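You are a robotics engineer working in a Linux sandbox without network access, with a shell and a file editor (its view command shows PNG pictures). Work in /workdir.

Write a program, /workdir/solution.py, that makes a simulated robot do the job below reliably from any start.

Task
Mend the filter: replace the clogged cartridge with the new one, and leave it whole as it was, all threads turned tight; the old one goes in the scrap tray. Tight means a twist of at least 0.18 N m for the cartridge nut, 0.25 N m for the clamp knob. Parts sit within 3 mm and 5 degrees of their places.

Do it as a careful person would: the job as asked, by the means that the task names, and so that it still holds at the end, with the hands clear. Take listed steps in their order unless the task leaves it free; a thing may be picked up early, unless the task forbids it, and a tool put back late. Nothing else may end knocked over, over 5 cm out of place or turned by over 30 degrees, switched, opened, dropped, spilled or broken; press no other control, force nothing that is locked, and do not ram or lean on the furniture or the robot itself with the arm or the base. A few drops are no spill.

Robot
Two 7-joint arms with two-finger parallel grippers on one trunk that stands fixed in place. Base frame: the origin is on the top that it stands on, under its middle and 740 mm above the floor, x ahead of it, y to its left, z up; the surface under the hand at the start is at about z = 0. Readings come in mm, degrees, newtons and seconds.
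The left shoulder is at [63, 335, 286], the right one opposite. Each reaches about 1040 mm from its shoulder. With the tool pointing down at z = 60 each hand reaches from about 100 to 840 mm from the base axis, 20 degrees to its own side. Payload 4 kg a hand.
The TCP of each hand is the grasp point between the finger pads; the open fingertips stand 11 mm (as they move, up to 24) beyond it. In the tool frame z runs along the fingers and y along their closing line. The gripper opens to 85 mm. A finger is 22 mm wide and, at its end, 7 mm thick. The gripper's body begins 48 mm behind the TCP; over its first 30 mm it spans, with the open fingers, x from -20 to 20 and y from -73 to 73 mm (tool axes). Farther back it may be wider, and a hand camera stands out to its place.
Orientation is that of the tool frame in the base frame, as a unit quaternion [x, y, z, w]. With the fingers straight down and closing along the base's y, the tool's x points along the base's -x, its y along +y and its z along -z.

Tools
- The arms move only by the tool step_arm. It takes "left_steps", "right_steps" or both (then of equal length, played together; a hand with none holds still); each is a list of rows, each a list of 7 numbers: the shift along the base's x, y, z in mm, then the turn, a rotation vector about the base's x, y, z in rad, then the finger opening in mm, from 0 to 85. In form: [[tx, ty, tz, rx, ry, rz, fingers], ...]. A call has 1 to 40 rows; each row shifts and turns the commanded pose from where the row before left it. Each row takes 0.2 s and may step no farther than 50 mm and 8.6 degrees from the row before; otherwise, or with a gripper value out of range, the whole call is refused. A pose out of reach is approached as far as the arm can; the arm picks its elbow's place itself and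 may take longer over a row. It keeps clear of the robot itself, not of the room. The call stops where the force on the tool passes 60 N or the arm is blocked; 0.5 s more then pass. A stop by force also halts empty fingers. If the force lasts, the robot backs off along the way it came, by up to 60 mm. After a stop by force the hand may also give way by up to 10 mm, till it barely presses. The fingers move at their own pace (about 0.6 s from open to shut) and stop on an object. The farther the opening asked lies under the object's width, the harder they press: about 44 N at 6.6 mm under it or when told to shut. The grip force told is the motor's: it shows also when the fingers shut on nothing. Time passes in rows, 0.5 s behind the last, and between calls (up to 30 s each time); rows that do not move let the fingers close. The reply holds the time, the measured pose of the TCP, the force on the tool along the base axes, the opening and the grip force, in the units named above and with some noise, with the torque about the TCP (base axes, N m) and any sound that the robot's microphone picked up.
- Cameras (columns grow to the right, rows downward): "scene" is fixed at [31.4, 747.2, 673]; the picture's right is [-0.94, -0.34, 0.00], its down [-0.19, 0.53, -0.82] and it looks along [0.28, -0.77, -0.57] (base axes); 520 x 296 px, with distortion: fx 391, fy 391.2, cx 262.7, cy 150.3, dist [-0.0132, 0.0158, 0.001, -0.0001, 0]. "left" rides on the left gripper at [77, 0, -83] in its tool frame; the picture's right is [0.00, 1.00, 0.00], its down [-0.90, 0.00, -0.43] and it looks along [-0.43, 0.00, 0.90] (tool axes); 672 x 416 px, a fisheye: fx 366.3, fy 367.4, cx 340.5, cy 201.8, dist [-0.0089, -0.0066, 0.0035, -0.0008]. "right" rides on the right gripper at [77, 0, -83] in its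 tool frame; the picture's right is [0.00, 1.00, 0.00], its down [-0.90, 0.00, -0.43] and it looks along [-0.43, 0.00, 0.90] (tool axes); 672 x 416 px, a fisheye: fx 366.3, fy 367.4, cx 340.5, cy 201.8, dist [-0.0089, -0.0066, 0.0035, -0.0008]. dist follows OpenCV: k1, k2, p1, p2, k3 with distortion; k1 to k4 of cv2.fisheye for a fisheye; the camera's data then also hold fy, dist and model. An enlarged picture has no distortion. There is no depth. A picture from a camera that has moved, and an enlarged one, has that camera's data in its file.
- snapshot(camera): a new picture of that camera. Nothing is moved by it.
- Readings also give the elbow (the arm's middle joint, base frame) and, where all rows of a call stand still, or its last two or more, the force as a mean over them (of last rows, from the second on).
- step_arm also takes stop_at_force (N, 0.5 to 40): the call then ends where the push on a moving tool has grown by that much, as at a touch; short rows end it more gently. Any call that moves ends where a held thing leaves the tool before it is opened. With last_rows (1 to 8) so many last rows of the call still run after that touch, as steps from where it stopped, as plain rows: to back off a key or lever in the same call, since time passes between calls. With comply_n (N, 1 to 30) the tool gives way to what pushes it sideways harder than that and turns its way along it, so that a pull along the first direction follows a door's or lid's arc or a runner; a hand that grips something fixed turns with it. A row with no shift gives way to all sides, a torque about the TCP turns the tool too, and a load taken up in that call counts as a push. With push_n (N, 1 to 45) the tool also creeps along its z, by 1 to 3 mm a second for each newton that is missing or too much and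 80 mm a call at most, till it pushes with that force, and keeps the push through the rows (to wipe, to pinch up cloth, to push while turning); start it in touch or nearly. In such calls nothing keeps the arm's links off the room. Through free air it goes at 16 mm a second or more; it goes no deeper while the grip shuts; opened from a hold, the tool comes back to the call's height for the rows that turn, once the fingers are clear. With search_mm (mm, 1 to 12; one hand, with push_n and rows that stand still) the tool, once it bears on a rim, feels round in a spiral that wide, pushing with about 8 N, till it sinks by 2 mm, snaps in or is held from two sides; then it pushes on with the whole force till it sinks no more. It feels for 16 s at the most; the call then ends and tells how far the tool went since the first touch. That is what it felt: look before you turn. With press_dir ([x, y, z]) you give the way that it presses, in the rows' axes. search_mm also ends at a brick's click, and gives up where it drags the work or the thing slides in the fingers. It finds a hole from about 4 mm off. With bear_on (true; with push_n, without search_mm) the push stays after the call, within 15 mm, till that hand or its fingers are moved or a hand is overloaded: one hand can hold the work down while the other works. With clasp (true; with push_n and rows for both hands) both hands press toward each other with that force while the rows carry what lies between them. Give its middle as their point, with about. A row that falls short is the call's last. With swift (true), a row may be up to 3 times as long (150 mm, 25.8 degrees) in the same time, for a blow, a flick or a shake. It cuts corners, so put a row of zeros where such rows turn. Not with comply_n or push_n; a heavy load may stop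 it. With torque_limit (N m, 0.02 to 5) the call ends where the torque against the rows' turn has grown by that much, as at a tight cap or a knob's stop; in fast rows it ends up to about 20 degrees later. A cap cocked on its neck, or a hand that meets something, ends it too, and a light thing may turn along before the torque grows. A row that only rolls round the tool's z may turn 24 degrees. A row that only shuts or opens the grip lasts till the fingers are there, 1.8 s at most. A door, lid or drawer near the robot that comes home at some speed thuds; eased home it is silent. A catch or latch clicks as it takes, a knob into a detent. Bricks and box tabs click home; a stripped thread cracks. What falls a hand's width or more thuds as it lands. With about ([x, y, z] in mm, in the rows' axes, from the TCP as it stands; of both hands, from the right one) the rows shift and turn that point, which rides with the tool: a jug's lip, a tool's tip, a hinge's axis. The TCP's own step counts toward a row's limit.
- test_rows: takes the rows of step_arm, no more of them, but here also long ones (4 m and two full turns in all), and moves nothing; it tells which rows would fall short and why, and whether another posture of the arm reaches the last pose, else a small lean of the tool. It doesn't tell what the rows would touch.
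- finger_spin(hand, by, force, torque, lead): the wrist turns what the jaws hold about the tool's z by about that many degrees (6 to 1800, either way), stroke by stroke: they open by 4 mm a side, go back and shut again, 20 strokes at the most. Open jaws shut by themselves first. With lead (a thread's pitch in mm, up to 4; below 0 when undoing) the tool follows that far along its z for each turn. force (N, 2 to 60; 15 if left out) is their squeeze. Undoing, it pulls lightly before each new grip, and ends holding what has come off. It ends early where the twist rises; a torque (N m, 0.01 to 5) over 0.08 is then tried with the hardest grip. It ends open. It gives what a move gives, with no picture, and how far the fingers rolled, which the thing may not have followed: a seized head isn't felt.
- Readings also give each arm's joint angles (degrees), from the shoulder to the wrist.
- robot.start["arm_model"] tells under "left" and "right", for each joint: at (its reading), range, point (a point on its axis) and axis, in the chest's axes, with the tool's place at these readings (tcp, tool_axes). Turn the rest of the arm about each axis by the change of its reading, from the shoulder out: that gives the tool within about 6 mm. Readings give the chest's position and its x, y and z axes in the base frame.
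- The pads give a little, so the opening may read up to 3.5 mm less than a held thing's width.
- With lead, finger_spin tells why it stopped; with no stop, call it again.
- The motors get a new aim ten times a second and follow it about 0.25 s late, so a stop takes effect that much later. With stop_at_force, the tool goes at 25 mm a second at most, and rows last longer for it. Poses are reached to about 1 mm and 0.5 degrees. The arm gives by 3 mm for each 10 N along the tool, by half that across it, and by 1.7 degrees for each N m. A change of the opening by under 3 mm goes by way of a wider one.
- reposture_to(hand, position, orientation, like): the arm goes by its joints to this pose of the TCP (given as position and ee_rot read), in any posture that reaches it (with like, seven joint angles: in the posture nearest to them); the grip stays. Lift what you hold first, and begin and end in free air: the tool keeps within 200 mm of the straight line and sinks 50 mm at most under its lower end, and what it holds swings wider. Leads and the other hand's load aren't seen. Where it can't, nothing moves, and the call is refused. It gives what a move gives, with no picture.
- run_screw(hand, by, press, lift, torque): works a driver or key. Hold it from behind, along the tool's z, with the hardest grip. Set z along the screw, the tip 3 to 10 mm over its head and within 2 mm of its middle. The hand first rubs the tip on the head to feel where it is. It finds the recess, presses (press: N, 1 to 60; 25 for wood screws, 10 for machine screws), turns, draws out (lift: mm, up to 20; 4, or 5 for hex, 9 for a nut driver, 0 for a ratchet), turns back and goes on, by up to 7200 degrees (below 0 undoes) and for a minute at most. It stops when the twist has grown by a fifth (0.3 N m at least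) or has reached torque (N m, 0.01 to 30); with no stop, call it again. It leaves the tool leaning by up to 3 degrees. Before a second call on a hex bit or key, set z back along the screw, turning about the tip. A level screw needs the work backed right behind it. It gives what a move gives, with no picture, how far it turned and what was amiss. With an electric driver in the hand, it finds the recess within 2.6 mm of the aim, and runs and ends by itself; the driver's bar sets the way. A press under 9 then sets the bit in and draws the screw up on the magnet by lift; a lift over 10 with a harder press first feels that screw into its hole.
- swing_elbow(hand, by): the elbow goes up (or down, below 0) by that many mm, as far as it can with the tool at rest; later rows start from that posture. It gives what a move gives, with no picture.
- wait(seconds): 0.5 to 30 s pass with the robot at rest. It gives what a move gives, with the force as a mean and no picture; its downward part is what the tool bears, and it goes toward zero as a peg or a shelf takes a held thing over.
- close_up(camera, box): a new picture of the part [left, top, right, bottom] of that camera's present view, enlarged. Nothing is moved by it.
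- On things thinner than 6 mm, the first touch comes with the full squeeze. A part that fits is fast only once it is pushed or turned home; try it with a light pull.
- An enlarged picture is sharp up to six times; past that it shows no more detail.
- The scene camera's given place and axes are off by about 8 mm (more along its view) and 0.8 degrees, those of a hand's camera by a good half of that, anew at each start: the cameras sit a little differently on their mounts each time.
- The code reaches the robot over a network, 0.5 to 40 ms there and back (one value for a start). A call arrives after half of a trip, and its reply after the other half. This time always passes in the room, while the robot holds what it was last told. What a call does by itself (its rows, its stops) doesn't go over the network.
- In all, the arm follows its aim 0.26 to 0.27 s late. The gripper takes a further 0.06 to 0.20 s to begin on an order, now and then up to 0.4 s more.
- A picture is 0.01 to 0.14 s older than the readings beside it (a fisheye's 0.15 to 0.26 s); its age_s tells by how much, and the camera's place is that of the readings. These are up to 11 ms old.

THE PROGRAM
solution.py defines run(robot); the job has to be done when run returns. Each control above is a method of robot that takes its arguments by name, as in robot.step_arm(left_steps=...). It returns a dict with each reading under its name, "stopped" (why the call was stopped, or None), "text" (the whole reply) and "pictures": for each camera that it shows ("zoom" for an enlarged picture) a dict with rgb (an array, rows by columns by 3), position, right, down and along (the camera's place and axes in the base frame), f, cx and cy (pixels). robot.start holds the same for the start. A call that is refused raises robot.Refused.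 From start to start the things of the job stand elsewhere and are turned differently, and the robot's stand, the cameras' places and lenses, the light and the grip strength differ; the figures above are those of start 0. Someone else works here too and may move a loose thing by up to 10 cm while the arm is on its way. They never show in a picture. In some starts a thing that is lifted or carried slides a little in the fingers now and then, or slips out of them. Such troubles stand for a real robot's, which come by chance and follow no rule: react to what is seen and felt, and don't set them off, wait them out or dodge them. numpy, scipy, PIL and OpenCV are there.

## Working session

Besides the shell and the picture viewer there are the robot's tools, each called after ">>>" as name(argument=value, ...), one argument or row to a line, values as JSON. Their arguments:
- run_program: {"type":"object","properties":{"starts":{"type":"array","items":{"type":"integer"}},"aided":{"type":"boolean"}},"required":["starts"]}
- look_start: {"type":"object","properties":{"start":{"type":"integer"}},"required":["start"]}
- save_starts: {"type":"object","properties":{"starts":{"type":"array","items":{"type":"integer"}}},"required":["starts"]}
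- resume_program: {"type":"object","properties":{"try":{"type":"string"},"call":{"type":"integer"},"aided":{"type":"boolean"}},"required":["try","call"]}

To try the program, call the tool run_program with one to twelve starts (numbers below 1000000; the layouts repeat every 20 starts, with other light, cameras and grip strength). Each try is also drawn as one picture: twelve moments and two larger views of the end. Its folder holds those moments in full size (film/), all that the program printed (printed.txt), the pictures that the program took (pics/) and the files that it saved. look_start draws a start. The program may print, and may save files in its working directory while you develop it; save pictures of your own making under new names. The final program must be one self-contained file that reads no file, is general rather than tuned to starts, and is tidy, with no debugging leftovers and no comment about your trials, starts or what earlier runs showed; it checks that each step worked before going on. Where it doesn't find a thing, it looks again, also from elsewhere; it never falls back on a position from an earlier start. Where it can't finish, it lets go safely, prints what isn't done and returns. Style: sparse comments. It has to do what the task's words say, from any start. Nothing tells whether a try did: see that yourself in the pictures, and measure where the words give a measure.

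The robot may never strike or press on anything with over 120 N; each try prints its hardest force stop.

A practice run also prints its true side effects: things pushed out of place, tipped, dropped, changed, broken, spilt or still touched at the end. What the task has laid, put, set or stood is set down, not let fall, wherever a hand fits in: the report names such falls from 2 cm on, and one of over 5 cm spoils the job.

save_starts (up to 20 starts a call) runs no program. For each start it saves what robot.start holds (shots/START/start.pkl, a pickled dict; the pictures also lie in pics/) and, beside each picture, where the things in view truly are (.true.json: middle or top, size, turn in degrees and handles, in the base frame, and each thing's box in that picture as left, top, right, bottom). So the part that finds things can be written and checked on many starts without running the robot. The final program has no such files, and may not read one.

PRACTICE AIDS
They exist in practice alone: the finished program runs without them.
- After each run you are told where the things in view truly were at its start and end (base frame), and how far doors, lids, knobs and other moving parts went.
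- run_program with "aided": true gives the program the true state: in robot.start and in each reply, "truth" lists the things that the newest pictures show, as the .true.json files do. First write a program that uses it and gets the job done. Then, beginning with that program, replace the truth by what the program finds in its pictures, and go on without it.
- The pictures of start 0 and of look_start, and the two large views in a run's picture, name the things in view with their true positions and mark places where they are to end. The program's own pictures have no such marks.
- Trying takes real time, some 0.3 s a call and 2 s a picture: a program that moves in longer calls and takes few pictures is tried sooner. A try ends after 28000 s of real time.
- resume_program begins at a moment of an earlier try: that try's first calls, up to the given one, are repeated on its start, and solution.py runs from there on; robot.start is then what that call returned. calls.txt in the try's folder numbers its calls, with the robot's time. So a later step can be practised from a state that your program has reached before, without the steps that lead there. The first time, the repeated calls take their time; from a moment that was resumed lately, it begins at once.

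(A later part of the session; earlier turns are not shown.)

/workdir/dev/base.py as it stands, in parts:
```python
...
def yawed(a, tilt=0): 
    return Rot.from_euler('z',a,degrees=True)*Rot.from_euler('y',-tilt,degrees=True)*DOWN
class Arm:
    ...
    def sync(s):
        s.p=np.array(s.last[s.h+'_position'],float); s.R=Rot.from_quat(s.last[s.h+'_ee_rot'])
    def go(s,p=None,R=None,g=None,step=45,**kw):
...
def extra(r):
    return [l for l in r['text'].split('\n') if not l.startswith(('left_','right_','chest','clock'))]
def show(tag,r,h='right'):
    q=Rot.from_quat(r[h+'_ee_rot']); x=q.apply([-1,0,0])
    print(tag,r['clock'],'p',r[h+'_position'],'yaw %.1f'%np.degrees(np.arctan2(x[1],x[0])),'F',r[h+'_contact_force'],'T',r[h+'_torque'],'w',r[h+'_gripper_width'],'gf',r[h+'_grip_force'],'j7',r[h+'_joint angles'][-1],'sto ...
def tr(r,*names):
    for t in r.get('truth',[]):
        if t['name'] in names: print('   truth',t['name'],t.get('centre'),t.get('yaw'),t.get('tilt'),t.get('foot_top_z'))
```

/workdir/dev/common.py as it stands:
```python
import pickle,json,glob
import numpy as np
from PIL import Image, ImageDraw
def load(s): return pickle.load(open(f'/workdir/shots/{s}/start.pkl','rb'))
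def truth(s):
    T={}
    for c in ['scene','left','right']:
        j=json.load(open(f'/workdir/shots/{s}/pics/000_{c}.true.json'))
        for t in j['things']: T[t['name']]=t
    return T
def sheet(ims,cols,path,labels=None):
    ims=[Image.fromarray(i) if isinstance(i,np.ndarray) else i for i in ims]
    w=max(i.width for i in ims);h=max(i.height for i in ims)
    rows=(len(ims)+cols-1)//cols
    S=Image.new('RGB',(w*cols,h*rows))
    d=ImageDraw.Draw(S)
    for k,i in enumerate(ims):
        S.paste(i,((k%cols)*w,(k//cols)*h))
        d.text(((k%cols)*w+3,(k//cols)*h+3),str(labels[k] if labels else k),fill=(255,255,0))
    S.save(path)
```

```bash
cd /workdir; cat runs/003_start0/printed.txt | cut -c1-400 | head -8; cat > dev/sh.py <<'E'
import sys
sys.path.insert(0,'/workdir/dev')
from common import *
run,pat=sys.argv[1],sys.argv[2]
cols=int(sys.argv[3]) if len(sys.argv)>3 else 3
sc=float(sys.argv[4]) if len(sys.argv)>4 else 1
lo=int(sys.argv[5]) if len(sys.argv)>5 else 0
hi=int(sys.argv[6]) if len(sys.argv)>6 else 10**6
d=glob.glob(f'/workdir/runs/{run}*')[0]
fs=[f for f in sorted(glob.glob(f'{d}/pics/*{pat}*.png')) if lo<=int(f.split('/')[-1].split('_')[0])<=hi]
ims=[Image.open(f) for f in fs]
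ims=[i.resize((int(i.width*sc),int(i.height*sc)),Image.LANCZOS) for i in ims]
sheet(ims,cols,'/workdir/view/a.png',[f.split('/')[-1] for f in fs]); print(len(fs))
E
python3 dev/sh.py 003 '' 3 1 1
```

```text
[{'name': 'new cartridge', 'centre': [217.0, 23.0, 28.0], 'size': [54.0, 54.0, 55.0], 'yaw': 171.0, 'tilt': 0, 'foot_top_z': [0.0, 55.0]}, {'name': 'filter cover', 'centre': [285.0, 200.0, 85.0], 'size': [80.0, 80.0, 102.0], 'yaw': -90.0, 'tilt': 0, 'foot_top_z': [34.0, 136.0]}, {'name': 'cartridge nut', 'centre': [285.0, 200.0, 98.0], 'size': [42.0, 42.0, 18.0], 'yaw': -90.0, 'tilt': 0, 'foot_top
over 5.7 p [285.1, 200.4, 260.2] yaw -0.1 F [-0.2, 0.2, 0.4] T [0.03, 0.01, 0.0] w 85.2 gf 0.1 j7 107.0 stop None ["right joints allow a turn about the tool's z of: [310.0, -80.0]"]
over 6.8 p [285.2, 199.4, 161.1] yaw 0.0 F [0.2, -0.3, 0.3] T [0.04, 0.01, 0.04] w 60.1 gf 0.1 j7 105.4 stop None ["right joints allow a turn about the tool's z of: [320.0, -90.0]"]
grip 8.0 p [285.0, 200.2, 161.4] yaw -0.1 F [0.7, 0.9, -0.2] T [0.05, 0.03, -0.02] w 40.2 gf 35.8 j7 105.4 stop None ["right joints allow a turn about the tool's z of: [320.0, -90.0]"]
open 9.5 p [285.0, 200.2, 161.3] yaw -0.1 F [-0.5, 0.5, -0.5] T [0.01, 0.02, 0.0] w 50.2 gf 0.1 j7 105.4 stop None ["right joints allow a turn about the tool's z of: [320.0, -90.0]"]
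spin 47.4 p [284.2, 200.2, 163.1] yaw -0.2 F [-0.5, 0.0, 0.1] T [0.0, 0.0, 0.0] w 58.4 gf 0.1 j7 99.3 stop None ['fingers rolled: -360.0', 'strokes: 3']
['stopped', 'text', 'clock', 'left_position', 'left_ee_rot', 'left_contact_force', 'left_mean force', 'left_torque', 'left_gripper_width', 'left_grip_force', 'left_joint angles', 'left_elbow', 'right_position', 'right_ee_rot', 'right_contact_force', 'right_mean force', 'right_torque', 'right_gripper_width', 'right_grip_force', 'right_joint angles', 'right_elbow', 'chest position', 'chest axes', 'f
   truth filter cover [285.0, 200.0, 85.0] -90.0 0 [34.0, 136.0]
6
```

View /workdir/view/a.png

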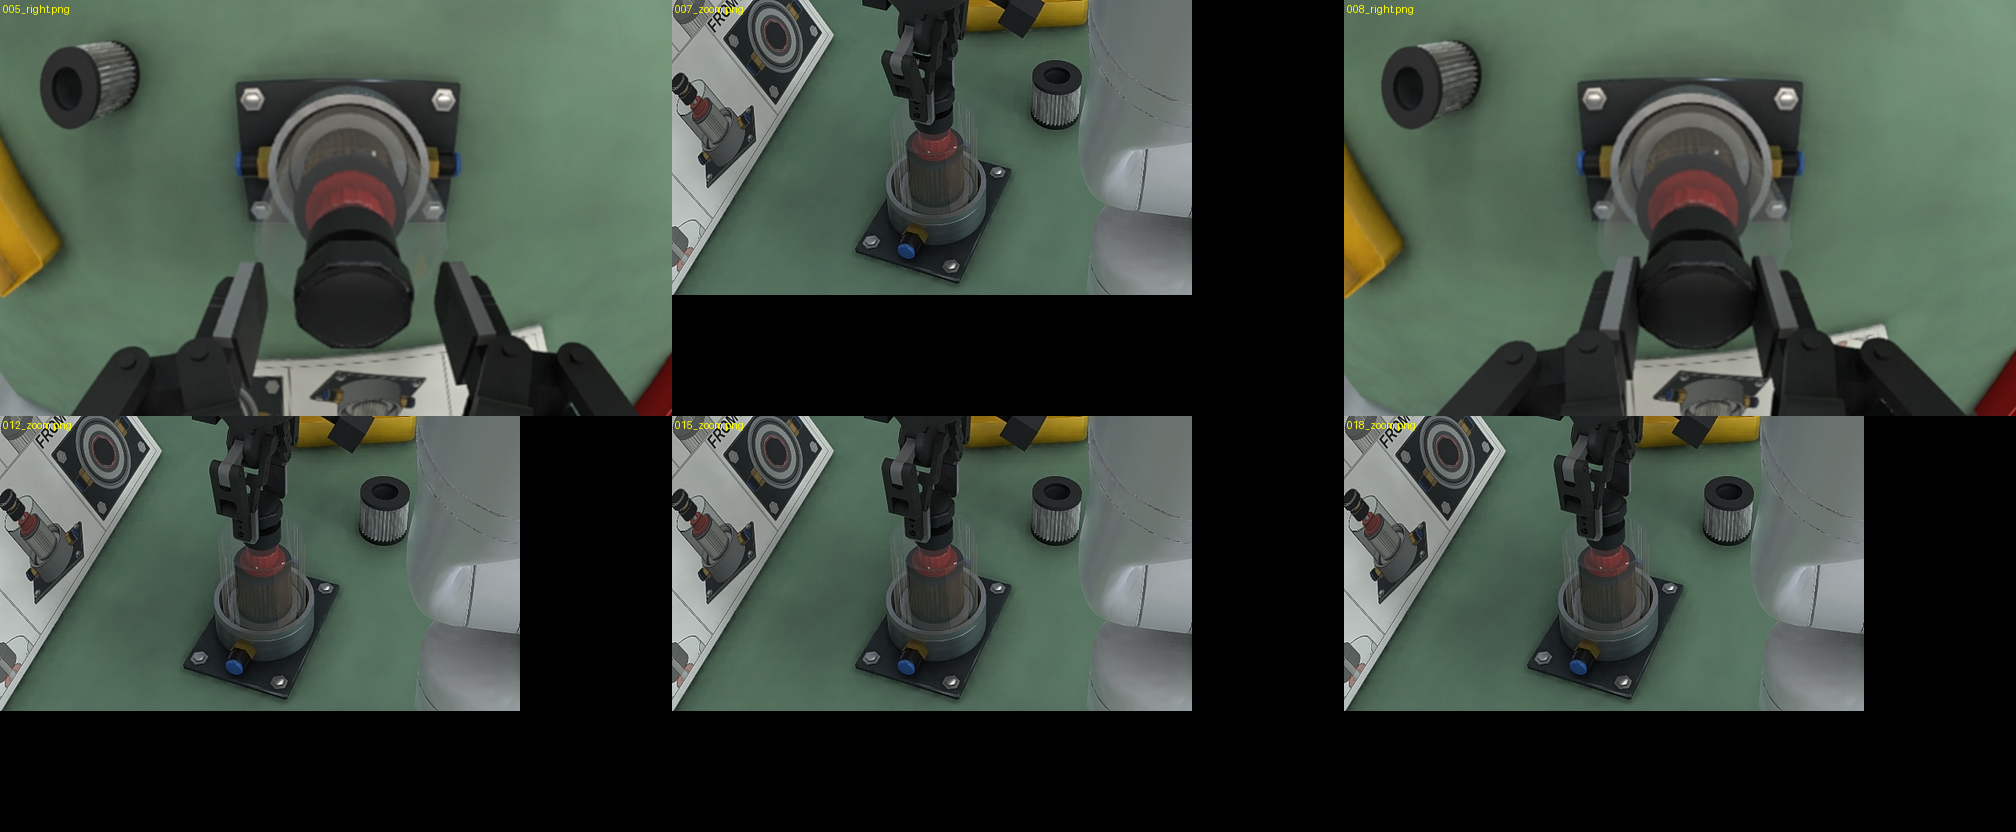

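```bash
cd /workdir; cat dev/base.py > solution.py; cat >> solution.py <<'E'
def run(robot):
    a=Arm(robot,'right')
    F=np.array([285,200.])
    r=robot.finger_spin(hand='right',by=-1800,force=20,lead=-1.25,torque=0.8); show('spin',r)
    tr(robot.close_up(camera='scene',box=[195,150,275,280]),'clamp knob','filter cover')
    robot.snapshot(camera='right')
E
```

```text
(no output)
```

>>> resume_program(
  try="003_start0",
  call=14,
  aided=true,
)

```text
start 0: the program ran to its end; ended at 198 s after 3 calls; force stops 0; side effects: none; picture: runs/004_start0/film.png
truly, at the start (base frame, mm): new cartridge middle [217.0, 23.0, 28.0], turned 171.0 degrees; filter cover middle [285.0, 200.0, 85.0], turned -90.0 degrees; cartridge nut middle [285.0, 200.0, 98.0], turned -90.0 degrees; clamp knob middle [285.0, 200.0, 147.0], turned -90.0 degrees; clogged cartridge middle [285.0, 200.0, 62.0], turned -90.0 degrees; scrap top [328.0, -177.0, 4.0], turned -64.0 degrees; scrap tray middle [328.0, -177.0, 20.0], turned -64.0 degrees; leaflet middle [583.0, 206.0, 133.0], turned -83.0 degrees
truly, at the end (base frame, mm): new cartridge middle [217.0, 23.0, 28.0], turned 171.0 degrees; filter cover middle [285.0, 200.0, 85.0], turned -90.0 degrees; cartridge nut middle [285.0, 200.0, 98.0], turned -90.0 degrees; clamp knob middle [285.0, 200.0, 154.0], turned -20.0 degrees; clogged cartridge middle [285.0, 200.0, 62.0], turned -90.0 degrees; scrap top [328.0, -177.0, 4.0], turned -64.0 degrees; leaflet middle [583.0, 206.0, 133.0], turned -83.0 degrees; scrap tray middle [328.0, -177.0, 20.0], turned -64.0 degrees
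spin 197.7 p [285.2, 200.5, 169.3] yaw 69.1 F [0.0, -0.8, -0.5] T [-0.03, 0.01, -0.01] w 58.4 gf 0.0 j7 156.2 stop None ['fingers rolled: -790.0', 'strokes: 5']
   truth filter cover [285.0, 200.0, 85.0] -90.0 0 [34.0, 136.0]
   truth clamp knob [285.0, 200.0, 154.0] -20.0 0 [142.0, 165.0]
```

```bash
cd /workdir; cat runs/004_start0/calls.txt | tail -5; cat dev/base.py > solution.py; cat >> solution.py <<'E'
import time
def run(robot):
    a=Arm(robot,'right')
E
cat >> dev/base.py <<'E'
def roll(deg,g,dz=0,per=24):
    n=int(np.ceil(abs(deg)/per))
    return [[0,0,dz/n,0,0,float(np.radians(deg/n)),g]]*n
def still(n,g): return [[0,0,0,0,0,0,g]]*n
E
cat dev/base.py > solution.py; cat >> solution.py <<'E'
import time
def run(robot):
    S=lambda rows,**k: robot.step_arm(right_steps=rows,**k)
    t=time.time()
    r=S(roll(-315,52)); show('back',r); print(time.time()-t)
    for i in range(6):
        r=S(still(1,30)); show('grip',r)
        r=S(roll(315,30,0)); show('turn',r)
        r=S([[0,0,3,0,0,0,30]]+still(2,30)); show('pull',r); print(r.get('right_mean force'),time.time()-t)
        if r['right_contact_force'][2]>-2: 
            r=S([[0,0,4,0,0,0,30]]+still(2,30),stop_at_force=8); show('pull2',r)
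            if r['right_contact_force'][2]>-2: break
        r=S([[0,0,-1.9,0,0,0,52]]+still(1,52)); show('open',r)
        r=S(roll(-315,52),swift=(i%2==1)); show('back',r)
    tr(robot.close_up(camera='scene',box=[195,150,275,280]),'clamp knob','filter cover')
    robot.snapshot(camera='right')
    print(time.time()-t)
E
```

```text
13 124.4 s finger_spin
14 124.4 s close_up
15 197.7 s finger_spin
16 197.7 s close_up
17 197.8 s snapshot
```

>>> resume_program(
  try="004_start0",
  call=15,
  aided=true,
)

```text
start 0: the program ran to its end; ended at 212 s after 7 calls; force stops 0; side effects: vf knob is still touched; picture: runs/005_start0/film.png
truly, at the start (base frame, mm): new cartridge middle [217.0, 23.0, 28.0], turned 171.0 degrees; filter cover middle [285.0, 200.0, 85.0], turned -90.0 degrees; cartridge nut middle [285.0, 200.0, 98.0], turned -90.0 degrees; clamp knob middle [285.0, 200.0, 147.0], turned -90.0 degrees; clogged cartridge middle [285.0, 200.0, 62.0], turned -90.0 degrees; scrap top [328.0, -177.0, 4.0], turned -64.0 degrees; scrap tray middle [328.0, -177.0, 20.0], turned -64.0 degrees; leaflet middle [583.0, 206.0, 133.0], turned -83.0 degrees
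truly, at the end (base frame, mm): new cartridge middle [217.0, 23.0, 28.0], turned 171.0 degrees; filter cover middle [285.0, 200.0, 85.0], turned -90.0 degrees; cartridge nut middle [285.0, 200.0, 98.0], turned -90.0 degrees; clamp knob middle [285.0, 200.0, 161.0], turned -65.0 degrees; clogged cartridge middle [285.0, 200.0, 62.0], turned -90.0 degrees; scrap top [328.0, -177.0, 4.0], turned -64.0 degrees; leaflet middle [583.0, 206.0, 133.0], turned -83.0 degrees; scrap tray middle [328.0, -177.0, 20.0], turned -64.0 degrees
back 202.9 p [284.6, 200.8, 169.6] yaw 114.0 F [-0.1, -0.7, -0.5] T [-0.01, -0.02, 0.01] w 52.6 gf 0.0 j7 -96.3 stop None ["right joints allow a turn about the tool's z of: [80.0, -340.0]"]
4.021780490875244
grip 205.0 p [284.7, 200.7, 169.3] yaw 114.1 F [0.4, -0.5, 0.3] T [-0.02, -0.04, 0.04] w 38.7 gf 42.7 j7 -96.3 stop None ["right joints allow a turn about the tool's z of: [80.0, -340.0]"]
turn 210.0 p [284.7, 200.8, 170.2] yaw 69.4 F [-0.3, 0.6, -0.4] T [-0.02, -0.06, -0.03] w 38.7 gf 42.9 j7 146.7 stop None ["right joints allow a turn about the tool's z of: [360.0, -30.0]"]
pull 211.2 p [284.9, 200.6, 172.6] yaw 69.2 F [0.6, 0.0, -0.9] T [0.01, -0.01, -0.01] w 38.7 gf 42.8 j7 146.7 stop None ["right joints allow a turn about the tool's z of: [360.0, -30.0]"]
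[0.21, 0.2, -0.17] 16.472211599349976
pull2 212.3 p [285.1, 200.8, 176.4] yaw 69.2 F [0.0, 0.1, -0.4] T [0.02, -0.01, -0.01] w 38.7 gf 43.5 j7 146.9 stop None ["right joints allow a turn about the tool's z of: [360.0, -30.0]"]
   truth filter cover [285.0, 200.0, 85.0] -90.0 0 [34.0, 136.0]
   truth clamp knob [285.0, 200.0, 161.0] -65.0 0 [149.0, 172.0]
21.655696392059326
```

```bash
cd /workdir; cat runs/005*/printed.txt
```

```text
back 202.9 p [284.6, 200.8, 169.6] yaw 114.0 F [-0.1, -0.7, -0.5] T [-0.01, -0.02, 0.01] w 52.6 gf 0.0 j7 -96.3 stop None ["right joints allow a turn about the tool's z of: [80.0, -340.0]"]
4.021780490875244
grip 205.0 p [284.7, 200.7, 169.3] yaw 114.1 F [0.4, -0.5, 0.3] T [-0.02, -0.04, 0.04] w 38.7 gf 42.7 j7 -96.3 stop None ["right joints allow a turn about the tool's z of: [80.0, -340.0]"]
turn 210.0 p [284.7, 200.8, 170.2] yaw 69.4 F [-0.3, 0.6, -0.4] T [-0.02, -0.06, -0.03] w 38.7 gf 42.9 j7 146.7 stop None ["right joints allow a turn about the tool's z of: [360.0, -30.0]"]
pull 211.2 p [284.9, 200.6, 172.6] yaw 69.2 F [0.6, 0.0, -0.9] T [0.01, -0.01, -0.01] w 38.7 gf 42.8 j7 146.7 stop None ["right joints allow a turn about the tool's z of: [360.0, -30.0]"]
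[0.21, 0.2, -0.17] 16.472211599349976
pull2 212.3 p [285.1, 200.8, 176.4] yaw 69.2 F [0.0, 0.1, -0.4] T [0.02, -0.01, -0.01] w 38.7 gf 43.5 j7 146.9 stop None ["right joints allow a turn about the tool's z of: [360.0, -30.0]"]
   truth filter cover [285.0, 200.0, 85.0] -90.0 0 [34.0, 136.0]
   truth clamp knob [285.0, 200.0, 161.0] -65.0 0 [149.0, 172.0]
21.655696392059326
```

```bash
cd /workdir; tail -3 runs/005_start0/calls.txt; cat dev/base.py > solution.py; cat >> solution.py <<'E'
import time
def run(robot):
    S=lambda rows,**k: robot.step_arm(right_steps=rows,**k)
    a=Arm(robot,'right'); a.g=30
    F=np.array([285,200.])
    Z=lambda *n: tr(robot.close_up(camera='scene',box=[200,165,270,265]),*n)
    show('up',a.go([*F,215],yawed(0)))
    Z('clamp knob')
    robot.snapshot(camera='right')
    robot.close_up(camera='right',box=[250,180,450,380])
    a.go([385,90,215]); a.go([385,90,45])
    show('down',a.go([385,90,10],stop_at_force=4,step=5))
    tr(robot.snapshot(camera='right'),'clamp knob')
    a.go(g=60); a.go([385,90,90])
    tr(robot.close_up(camera='right',box=[270,130,410,270]),'clamp knob')
    a.go([385,90,200]); a.go([*F,200]); 
    robot.close_up(camera='right',box=[270,150,430,310])
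    show('at',a.go([*F,144]))
    show('grip',a.go(g=25))
    robot.snapshot(camera='right')
    show('lift',a.go([*F,154],stop_at_force=15,step=5)); Z('filter cover')
    show('lift',a.go([*F,275])); Z('filter cover')
    robot.snapshot(camera='right')
    a.go([385,300,275]); a.go([385,300,125])
    show('down',a.go([385,300,100],stop_at_force=4,step=5))
    tr(robot.snapshot(camera='right'),'filter cover')
    a.go(g=60); a.go([385,300,200])
    tr(robot.snapshot(camera='right'),'filter cover')
    robot.close_up(camera='right',box=[270,100,430,260])
    a.go([*F,200]); 
    robot.close_up(camera='right',box=[270,120,430,280]); Z()
    a.go([255,200,200]); a.go([245,200,130],yawed(0,35)); robot.snapshot(camera='right'); robot.close_up(camera='right',box=[240,150,460,370])
    a.go([255,200,200],yawed(0)); show('end',a.go([*F,200]))
E
```

```text
20 212.3 s step_arm
21 212.3 s close_up
22 212.4 s snapshot
```

>>> resume_program(
  try="005_start0",
  call=20,
  aided=true,
)

```text
start 0: the program ran to its end; ended at 244 s after 39 calls; force stops 0; side effects: none; picture: runs/006_start0/film.png
truly, at the start (base frame, mm): new cartridge middle [217.0, 23.0, 28.0], turned 171.0 degrees; filter cover middle [285.0, 200.0, 85.0], turned -90.0 degrees; cartridge nut middle [285.0, 200.0, 98.0], turned -90.0 degrees; clamp knob middle [285.0, 200.0, 147.0], turned -90.0 degrees; clogged cartridge middle [285.0, 200.0, 62.0], turned -90.0 degrees; scrap top [328.0, -177.0, 4.0], turned -64.0 degrees; scrap tray middle [328.0, -177.0, 20.0], turned -64.0 degrees; leaflet middle [583.0, 206.0, 133.0], turned -83.0 degrees
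truly, at the end (base frame, mm): new cartridge middle [217.0, 23.0, 28.0], turned 171.0 degrees; filter cover middle [360.0, 274.0, 54.0], turned -89.0 degrees; cartridge nut middle [285.0, 200.0, 98.0], turned -90.0 degrees; clamp knob middle [384.0, 89.0, 11.0], turned -134.0 degrees; clogged cartridge middle [285.0, 200.0, 62.0], turned -90.0 degrees; scrap top [328.0, -177.0, 4.0], turned -64.0 degrees; leaflet middle [583.0, 206.0, 133.0], turned -83.0 degrees; scrap tray middle [328.0, -177.0, 20.0], turned -64.0 degrees
-0.01] w 38.9 gf 43.3 j7 85.0 stop None ["right joints allow a turn about the tool's z of: [310.0, -100.0]"]
   truth clamp knob [284.0, 199.0, 200.0] -134.0 1 [188.0, 211.0]
down 219.1 p [385.2, 89.1, 27.3] yaw 0.1 F [-0.6, 0.2, 0.5] T [-0.04, 0.0, 0.02] w 38.9 gf 43.2 j7 85.5 stop stopped in row 6 (right hand): the force on the tool changed by as much as was asked; the commanded pose now lies on the row's line, as far along as the tool got ["right joints allow a turn about the tool's z of: [350.0, -100.0]", "stopped in row 6 (right hand): the force on the tool changed by as much as was asked; the commanded pose now lies on the row's line, as far along as the tool got"]
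   truth clamp knob [384.0, 89.0, 11.0] -134.0 1 [0.0, 23.0]
   truth clamp knob [384.0, 89.0, 11.0] -134.0 0 [0.0, 23.0]
at 225.0 p [284.7, 200.4, 144.1] yaw 0.0 F [0.1, -0.2, -0.3] T [-0.02, -0.01, -0.03] w 60.2 gf 0.1 j7 81.8 stop None ["right joints allow a turn about the tool's z of: [320.0, -100.0]"]
grip 226.2 p [284.7, 200.3, 144.1] yaw 0.0 F [0.2, -0.2, 0.5] T [-0.02, 0.0, 0.0] w 35.9 gf 42.6 j7 81.8 stop None ["right joints allow a turn about the tool's z of: [320.0, -100.0]"]
lift 227.2 p [284.3, 199.7, 153.9] yaw 0.0 F [0.5, -0.7, -1.7] T [-0.01, 0.05, -0.01] w 35.9 gf 42.6 j7 82.2 stop None ["right joints allow a turn about the tool's z of: [320.0, -100.0]"]
   truth filter cover [284.0, 200.0, 95.0] -90.0 0 [44.0, 146.0]
lift 228.5 p [284.5, 200.3, 275.7] yaw 0.0 F [-0.7, -0.4, -0.6] T [-0.01, 0.0, -0.02] w 35.9 gf 42.7 j7 88.3 stop None ["right joints allow a turn about the tool's z of: [290.0, -90.0]"]
   truth filter cover [285.0, 200.0, 217.0] -90.0 0 [166.0, 268.0]
down 233.3 p [359.1, 274.3, 115.9] yaw -0.0 F [0.5, 0.0, 0.6] T [-0.05, 0.09, -0.01] w 35.9 gf 42.3 j7 96.6 stop stopped in row 4 (right hand): the force on the tool changed by as much as was asked; the commanded pose now lies on the row's line, as far along as the tool got ["right joints allow a turn about the tool's z of: [290.0, -80.0]", "stopped in row 4 (right hand): the force on the tool changed by as much as was asked; the commanded pose now lies on the row's line, as far along as the tool got"]
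   truth filter cover [359.0, 275.0, 57.0] -90.0 1 [5.0, 109.0]
   truth filter cover [360.0, 274.0, 54.0] -89.0 5 [-1.0, 110.0]
end 244.3 p [282.8, 196.5, 193.8] yaw -0.0 F [0.4, 0.6, 0.6] T [0.02, 0.03, -0.02] w 59.7 gf 0.0 j7 81.4 stop None ["right joints allow a turn about the tool's z of: [320.0, -100.0]"]
```

```bash
cd /workdir; cat runs/006*/printed.txt; python3 dev/sh.py 006 '' 4 0.75 1
```

```text
up 214.7 p [285.0, 199.6, 215.4] yaw 0.1 F [0.1, -0.4, -0.1] T [-0.02, 0.02, -0.01] w 38.9 gf 43.3 j7 85.0 stop None ["right joints allow a turn about the tool's z of: [310.0, -100.0]"]
   truth clamp knob [284.0, 199.0, 200.0] -134.0 1 [188.0, 211.0]
down 219.1 p [385.2, 89.1, 27.3] yaw 0.1 F [-0.6, 0.2, 0.5] T [-0.04, 0.0, 0.02] w 38.9 gf 43.2 j7 85.5 stop stopped in row 6 (right hand): the force on the tool changed by as much as was asked; the commanded pose now lies on the row's line, as far along as the tool got ["right joints allow a turn about the tool's z of: [350.0, -100.0]", "stopped in row 6 (right hand): the force on the tool changed by as much as was asked; the commanded pose now lies on the row's line, as far along as the tool got"]
   truth clamp knob [384.0, 89.0, 11.0] -134.0 1 [0.0, 23.0]
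   truth clamp knob [384.0, 89.0, 11.0] -134.0 0 [0.0, 23.0]
at 225.0 p [284.7, 200.4, 144.1] yaw 0.0 F [0.1, -0.2, -0.3] T [-0.02, -0.01, -0.03] w 60.2 gf 0.1 j7 81.8 stop None ["right joints allow a turn about the tool's z of: [320.0, -100.0]"]
grip 226.2 p [284.7, 200.3, 144.1] yaw 0.0 F [0.2, -0.2, 0.5] T [-0.02, 0.0, 0.0] w 35.9 gf 42.6 j7 81.8 stop None ["right joints allow a turn about the tool's z of: [320.0, -100.0]"]
lift 227.2 p [284.3, 199.7, 153.9] yaw 0.0 F [0.5, -0.7, -1.7] T [-0.01, 0.05, -0.01] w 35.9 gf 42.6 j7 82.2 stop None ["right joints allow a turn about the tool's z of: [320.0, -100.0]"]
   truth filter cover [284.0, 200.0, 95.0] -90.0 0 [44.0, 146.0]
lift 228.5 p [284.5, 200.3, 275.7] yaw 0.0 F [-0.7, -0.4, -0.6] T [-0.01, 0.0, -0.02] w 35.9 gf 42.7 j7 88.3 stop None ["right joints allow a turn about the tool's z of: [290.0, -90.0]"]
   truth filter cover [285.0, 200.0, 217.0] -90.0 0 [166.0, 268.0]
down 233.3 p [359.1, 274.3, 115.9] yaw -0.0 F [0.5, 0.0, 0.6] T [-0.05, 0.09, -0.01] w 35.9 gf 42.3 j7 96.6 stop stopped in row 4 (right hand): the force on the tool changed by as much as was asked; the commanded pose now lies on the row's line, as far along as the tool got ["right joints allow a turn about the tool's z of: [290.0, -80.0]", "stopped in row 4 (right hand): the force on the tool changed by as much as was asked; the commanded pose now lies on the row's line, as far along as the tool got"]
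   truth filter cover [359.0, 275.0, 57.0] -90.0 1 [5.0, 109.0]
   truth filter cover [360.0, 274.0, 54.0] -89.0 5 [-1.0, 110.0]
end 244.3 p [282.8, 196.5, 193.8] yaw -0.0 F [0.4, 0.6, 0.6] T [0.02, 0.03, -0.02] w 59.7 gf 0.0 j7 81.4 stop None ["right joints allow a turn about the tool's z of: [320.0, -100.0]"]
17
```

View /workdir/view/a.png

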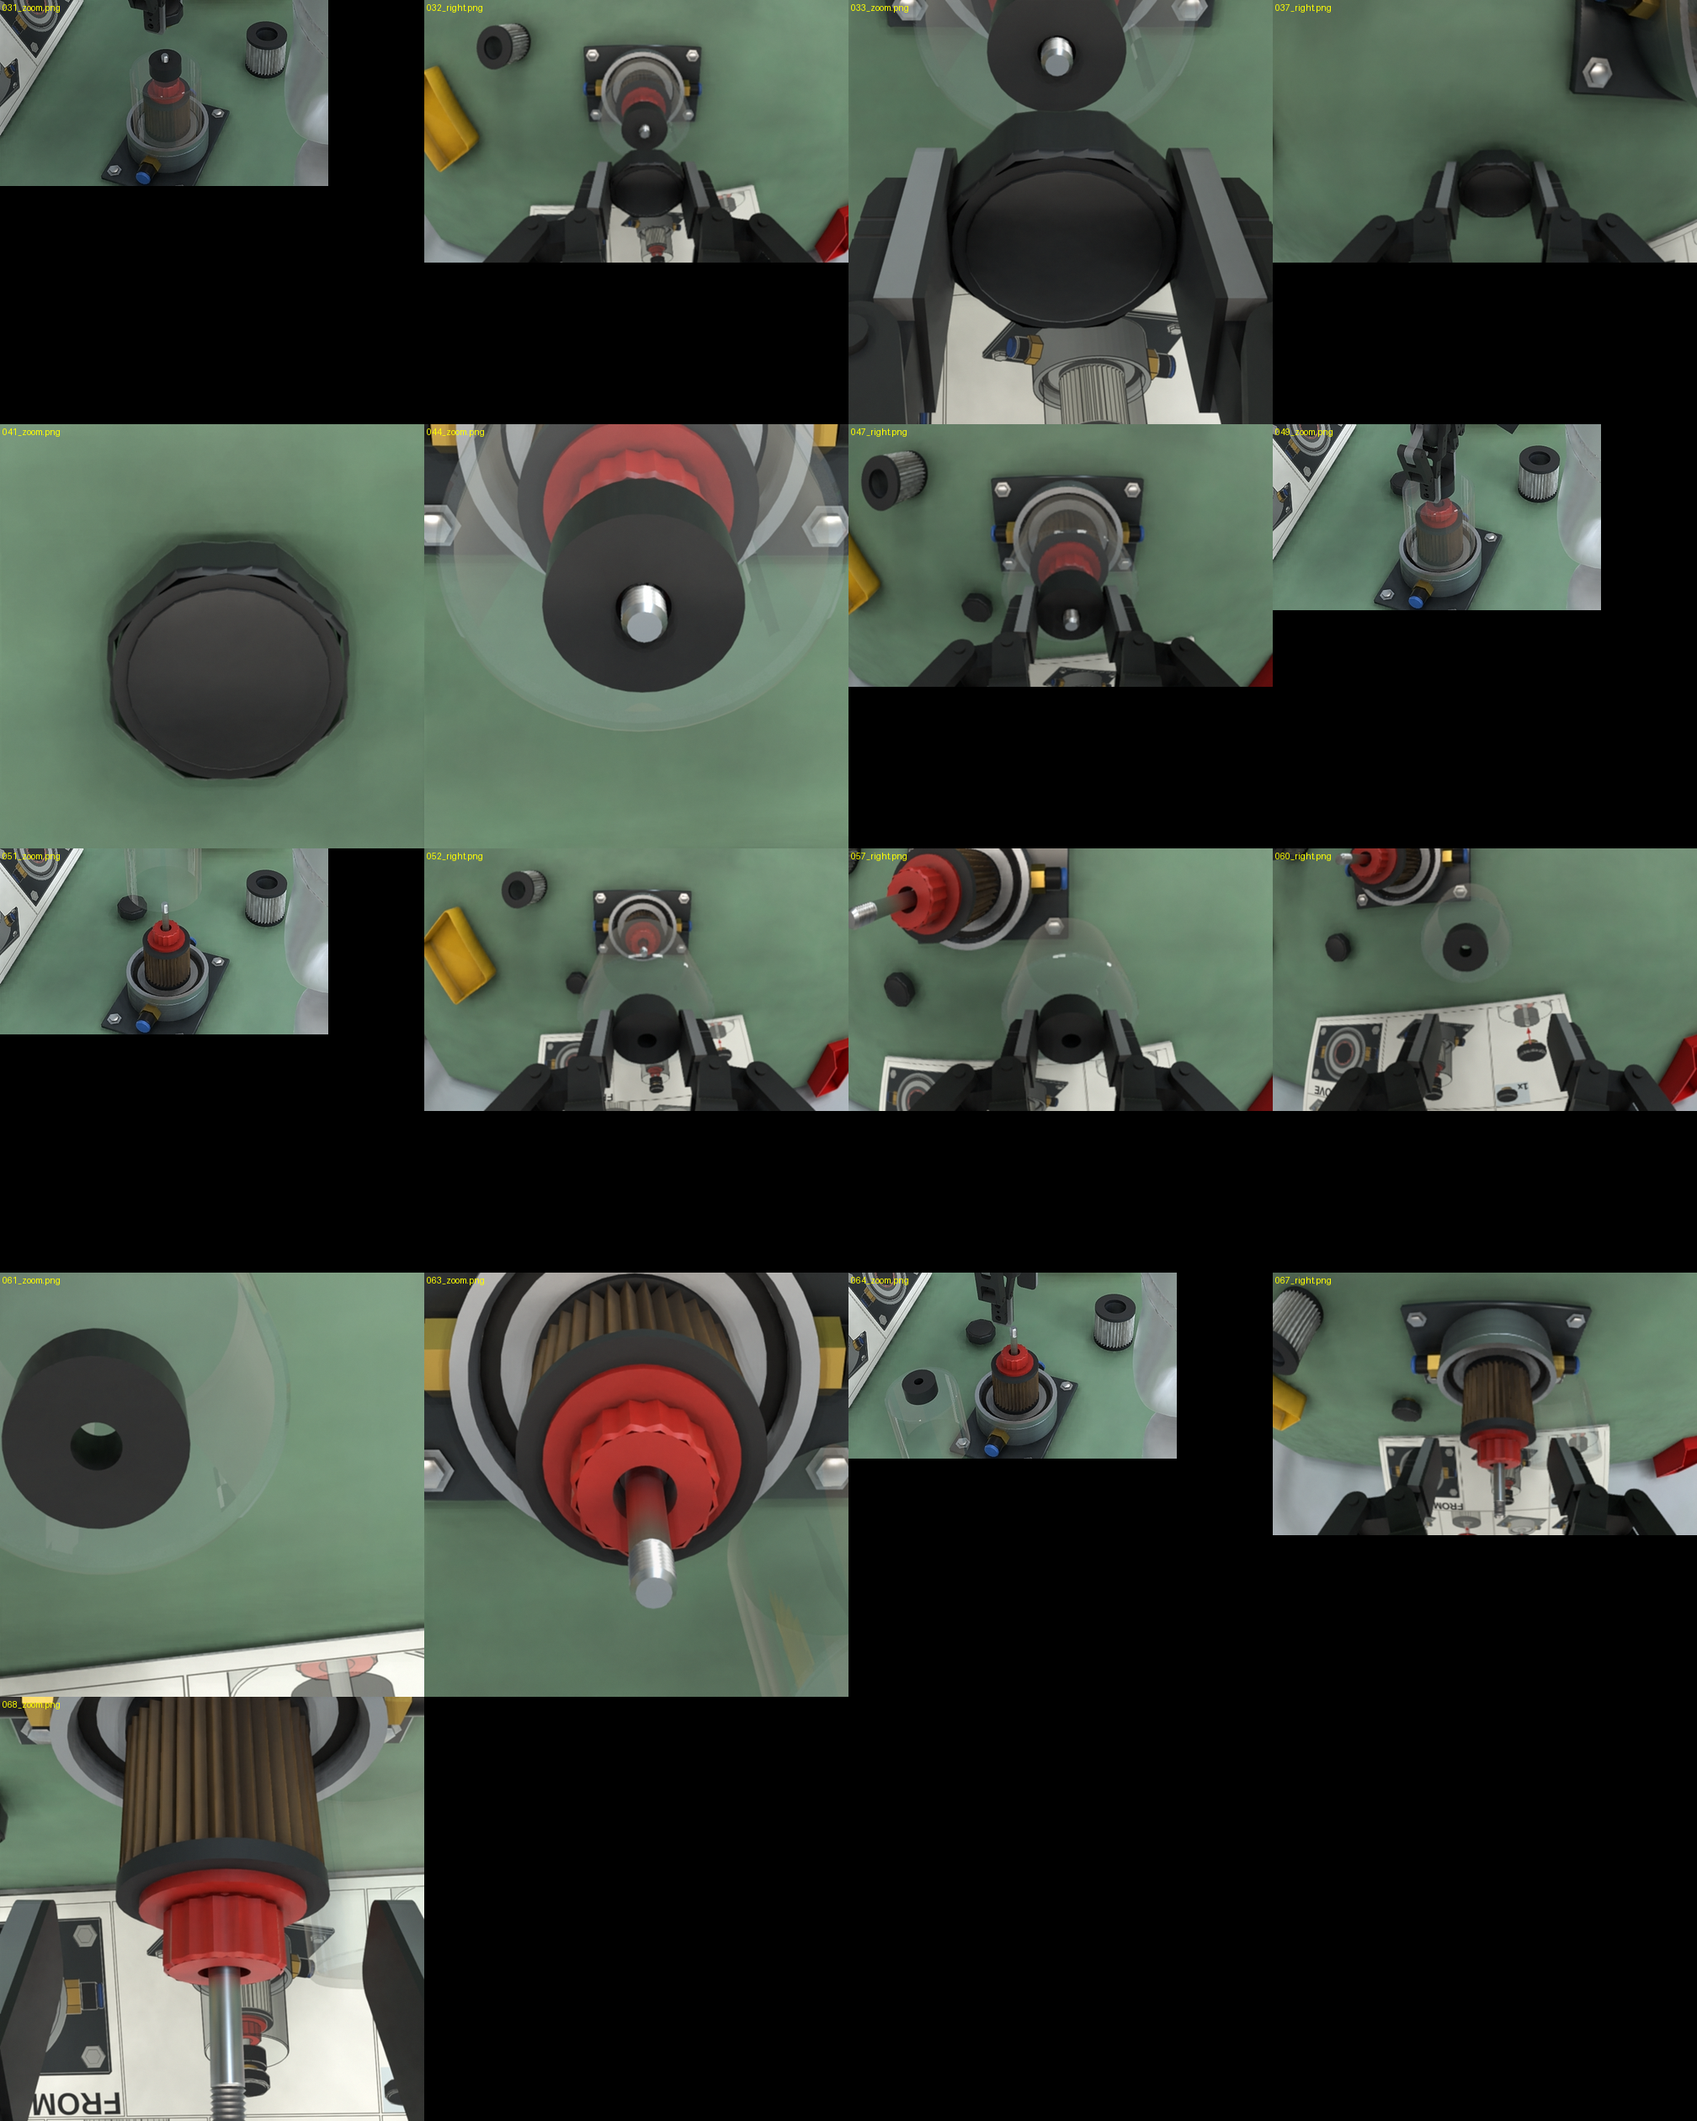

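```bash
cd /workdir; cat >> dev/base.py <<'E'
class Log:
    def __init__(s,r): s._r=r; s.start=r.start; s.n=0
    def __getattr__(s,name):
        def f(**k):
            r=getattr(s._r,name)(**k); s.n+=1
            h='left' if ('left_steps' in k or k.get('hand')=='left') else 'right'
            if h+'_position' in r:
                q=Rot.from_quat(r[h+'_ee_rot']); x=q.apply([-1,0,0])
                ex=[l.replace("joints allow a turn about the tool's z of",'roll')[:170] for l in extra(r)]
                print(s.n,name[:6],h[0],r['clock'],'p',r[h+'_position'],'yaw %.1f'%np.degrees(np.arctan2(x[1],x[0])),'F',r.get(h+'_mean force',r[h+'_contact_force']),'T',r[h+'_torque'],'w',r[h+'_gripper_width'],'gf',r[h+'_grip_force'],'j7',r[h+'_joint angles'][-1],ex)
            elif name=='test_rows': print(s.n,name,r['text'])
            return r
        return f
E
cat dev/base.py > solution.py; cat >> solution.py <<'E'
def run(robot):
    robot=Log(robot)
    S=lambda rows,**k: robot.step_arm(right_steps=rows,**k)
    a=Arm(robot,'right'); a.g=30
    F=np.array([285,200.])
    Z=lambda *n: tr(robot.close_up(camera='scene',box=[200,165,270,265]),*n)
    a.go([*F,180],yawed(0))
    a.go([385,90,180]); a.go([385,90,35])
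    a.go([385,90,10],stop_at_force=4,step=5)
    a.go(g=60); a.go([385,90,190]); a.go([*F,190]); a.go([*F,144]); a.go(g=25); a.go([*F,262])
    robot.test_rows(right_steps=[[100,100,0,0,0,0,25]])
    robot.test_rows(right_steps=[[0,150,0,0,0,0,25]])
    robot.test_rows(right_steps=[[150,0,0,0,0,0,25]])
    a.go([400,-20,262]); a.go([400,-20,118]); a.go([400,-20,100],stop_at_force=4,step=5); a.go(g=60); a.go([400,-20,190]); a.go([*F,190],g=45); 
    a.go([*F,118]); robot.snapshot(camera='right')
    r=S(roll(-270,45))
    for i in range(12):
        r=S(still(1,20))
        r=S(roll(315,20,1.4))
        r=S([[0,0,3,0,0,0,20]]+still(2,20)); 
        Z('cartridge nut')
        if r['right_contact_force'][2]>-2: 
            r=S([[0,0,4,0,0,0,20]]+still(2,20),stop_at_force=8)
            if r['right_contact_force'][2]>-2: break
            r=S([[0,0,118+1.4*(i+1)+3-r['right_position'][2],0,0,0,20]])
        r=S([[0,0,-3,0,0,0,20]]+still(2,42)+roll(-315,42))
    a.last=r; a.sync(); a.g=20
    a.go([*F,185],yawed(0)); Z('cartridge nut')
    robot.snapshot(camera='right'); robot.close_up(camera='right',box=[250,180,450,380])
    a.go([400,170,185]); a.go([400,170,38]); a.go([400,170,10],stop_at_force=4,step=5); a.go(g=60); a.go([400,170,90])
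    tr(robot.close_up(camera='right',box=[270,130,410,270]),'cartridge nut')
    a.go([400,170,190]); a.go([*F,190],g=70); robot.close_up(camera='right',box=[270,120,430,280]); Z()
    a.go([*F,110]); a.go([*F,90],stop_at_force=4,step=3)
E
```

```text
(no output)
```

>>> resume_program(
  try="005_start0",
  call=20,
  aided=true,
)

```text
start 0: the program ran to its end; ended at 346 s after 73 calls; force stops 0; side effects: none; picture: runs/007_start0/film.png
truly, at the start (base frame, mm): new cartridge middle [217.0, 23.0, 28.0], turned 171.0 degrees; filter cover middle [285.0, 200.0, 85.0], turned -90.0 degrees; cartridge nut middle [285.0, 200.0, 98.0], turned -90.0 degrees; clamp knob middle [285.0, 200.0, 147.0], turned -90.0 degrees; clogged cartridge middle [285.0, 200.0, 62.0], turned -90.0 degrees; scrap top [328.0, -177.0, 4.0], turned -64.0 degrees; scrap tray middle [328.0, -177.0, 20.0], turned -64.0 degrees; leaflet middle [583.0, 206.0, 133.0], turned -83.0 degrees
truly, at the end (base frame, mm): new cartridge middle [217.0, 23.0, 28.0], turned 171.0 degrees; filter cover middle [401.0, -19.0, 51.0], turned -90.0 degrees; cartridge nut middle [401.0, 170.0, 9.0], turned -90.0 degrees; clamp knob middle [384.0, 90.0, 11.0], turned -134.0 degrees; clogged cartridge middle [285.0, 200.0, 62.0], turned -90.0 degrees; scrap top [328.0, -177.0, 4.0], turned -64.0 degrees; leaflet middle [583.0, 206.0, 133.0], turned -83.0 degrees; scrap tray middle [328.0, -177.0, 20.0], turned -64.0 degrees
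1, -0.05, 0.0] w 30.2 gf 38.2 j7 -121.9 ['right roll: [60.0, -360.0]']
54 step_a r 329.6 p [284.3, 199.8, 128.6] yaw 45.3 F [1.2, 0.0, 0.9] T [0.02, -0.06, 0.0] w 30.2 gf 37.7 j7 124.7 ['right roll: [360.0, -60.0]']
55 step_a r 330.9 p [283.7, 199.9, 130.5] yaw 45.0 F [0.6, 0.21, -0.35] T [-0.04, 0.0, 0.01] w 30.2 gf 38.3 j7 124.7 ['right roll: [360.0, -60.0]']
   truth cartridge nut [284.0, 200.0, 111.0] -45.0 0 [101.0, 120.0]
57 step_a r 332.8 p [282.9, 199.4, 135.5] yaw 45.0 F [0.02, 0.02, -0.2] T [-0.01, -0.01, -0.01] w 30.2 gf 37.8 j7 124.7 ['right roll: [360.0, -60.0]']
58 step_a r 334.6 p [286.0, 199.5, 184.6] yaw -0.2 F [-0.3, 0.1, -0.1] T [0.01, -0.02, -0.04] w 30.2 gf 37.8 j7 85.8 ['right roll: [320.0, -100.0]']
   truth cartridge nut [287.0, 200.0, 165.0] -90.0 0 [155.0, 174.0]
62 step_a r 336.0 p [401.0, 169.0, 184.6] yaw -0.2 F [-0.9, 0.6, -0.5] T [0.0, 0.0, -0.01] w 30.2 gf 38.6 j7 99.7 ['right roll: [310.0, -80.0]']
63 step_a r 337.3 p [399.8, 170.1, 37.4] yaw -0.1 F [-0.1, -1.2, -0.7] T [0.06, -0.02, 0.03] w 30.2 gf 38.0 j7 93.9 ['right roll: [330.0, -90.0]']
64 step_a r 338.6 p [400.2, 169.6, 29.1] yaw -0.2 F [0.6, -0.2, 0.0] T [0.0, 0.0, -0.02] w 30.2 gf 38.0 j7 93.8 ['right roll: [330.0, -90.0]', "stopped in row 4 (right hand): the force on the tool changed by as much as was asked; the commanded pose now lies on the row's line, as far along as the tool got"]
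65 step_a r 339.7 p [400.2, 169.7, 29.0] yaw -0.2 F [-0.37, -0.14, 0.19] T [0.02, 0.04, 0.04] w 59.5 gf 0.1 j7 93.8 ['right roll: [330.0, -90.0]']
66 step_a r 340.7 p [400.2, 169.9, 89.7] yaw -0.2 F [0.8, -0.8, -0.3] T [0.02, 0.01, -0.02] w 59.5 gf 0.0 j7 96.0 ['right roll: [330.0, -80.0]']
   truth cartridge nut [401.0, 170.0, 9.0] -90.0 0 [0.0, 18.0]
68 step_a r 341.9 p [400.3, 170.0, 190.4] yaw -0.2 F [-0.1, 0.1, 0.0] T [0.0, -0.01, -0.01] w 59.5 gf 0.0 j7 99.8 ['right roll: [310.0, -80.0]']
69 step_a r 343.0 p [286.1, 199.3, 190.1] yaw -0.2 F [0.4, -0.5, -0.5] T [0.03, 0.02, -0.01] w 70.6 gf 0.1 j7 86.6 ['right roll: [320.0, -100.0]']
72 step_a r 344.0 p [286.2, 199.9, 110.0] yaw -0.2 F [0.5, 0.2, 0.4] T [0.02, -0.02, 0.02] w 70.6 gf 0.0 j7 83.0 ['right roll: [320.0, -100.0]']
73 step_a r 346.0 p [286.0, 200.5, 94.9] yaw -0.2 F [0.0, -0.4, 0.9] T [0.0, 0.02, 0.01] w 70.6 gf 0.1 j7 82.4 ['right roll: [320.0, -100.0]', "stopped in row 7 (right hand): the force on the tool changed by as much as was asked; the commanded pose now lies on the row's line, as far along as the tool got"]
```

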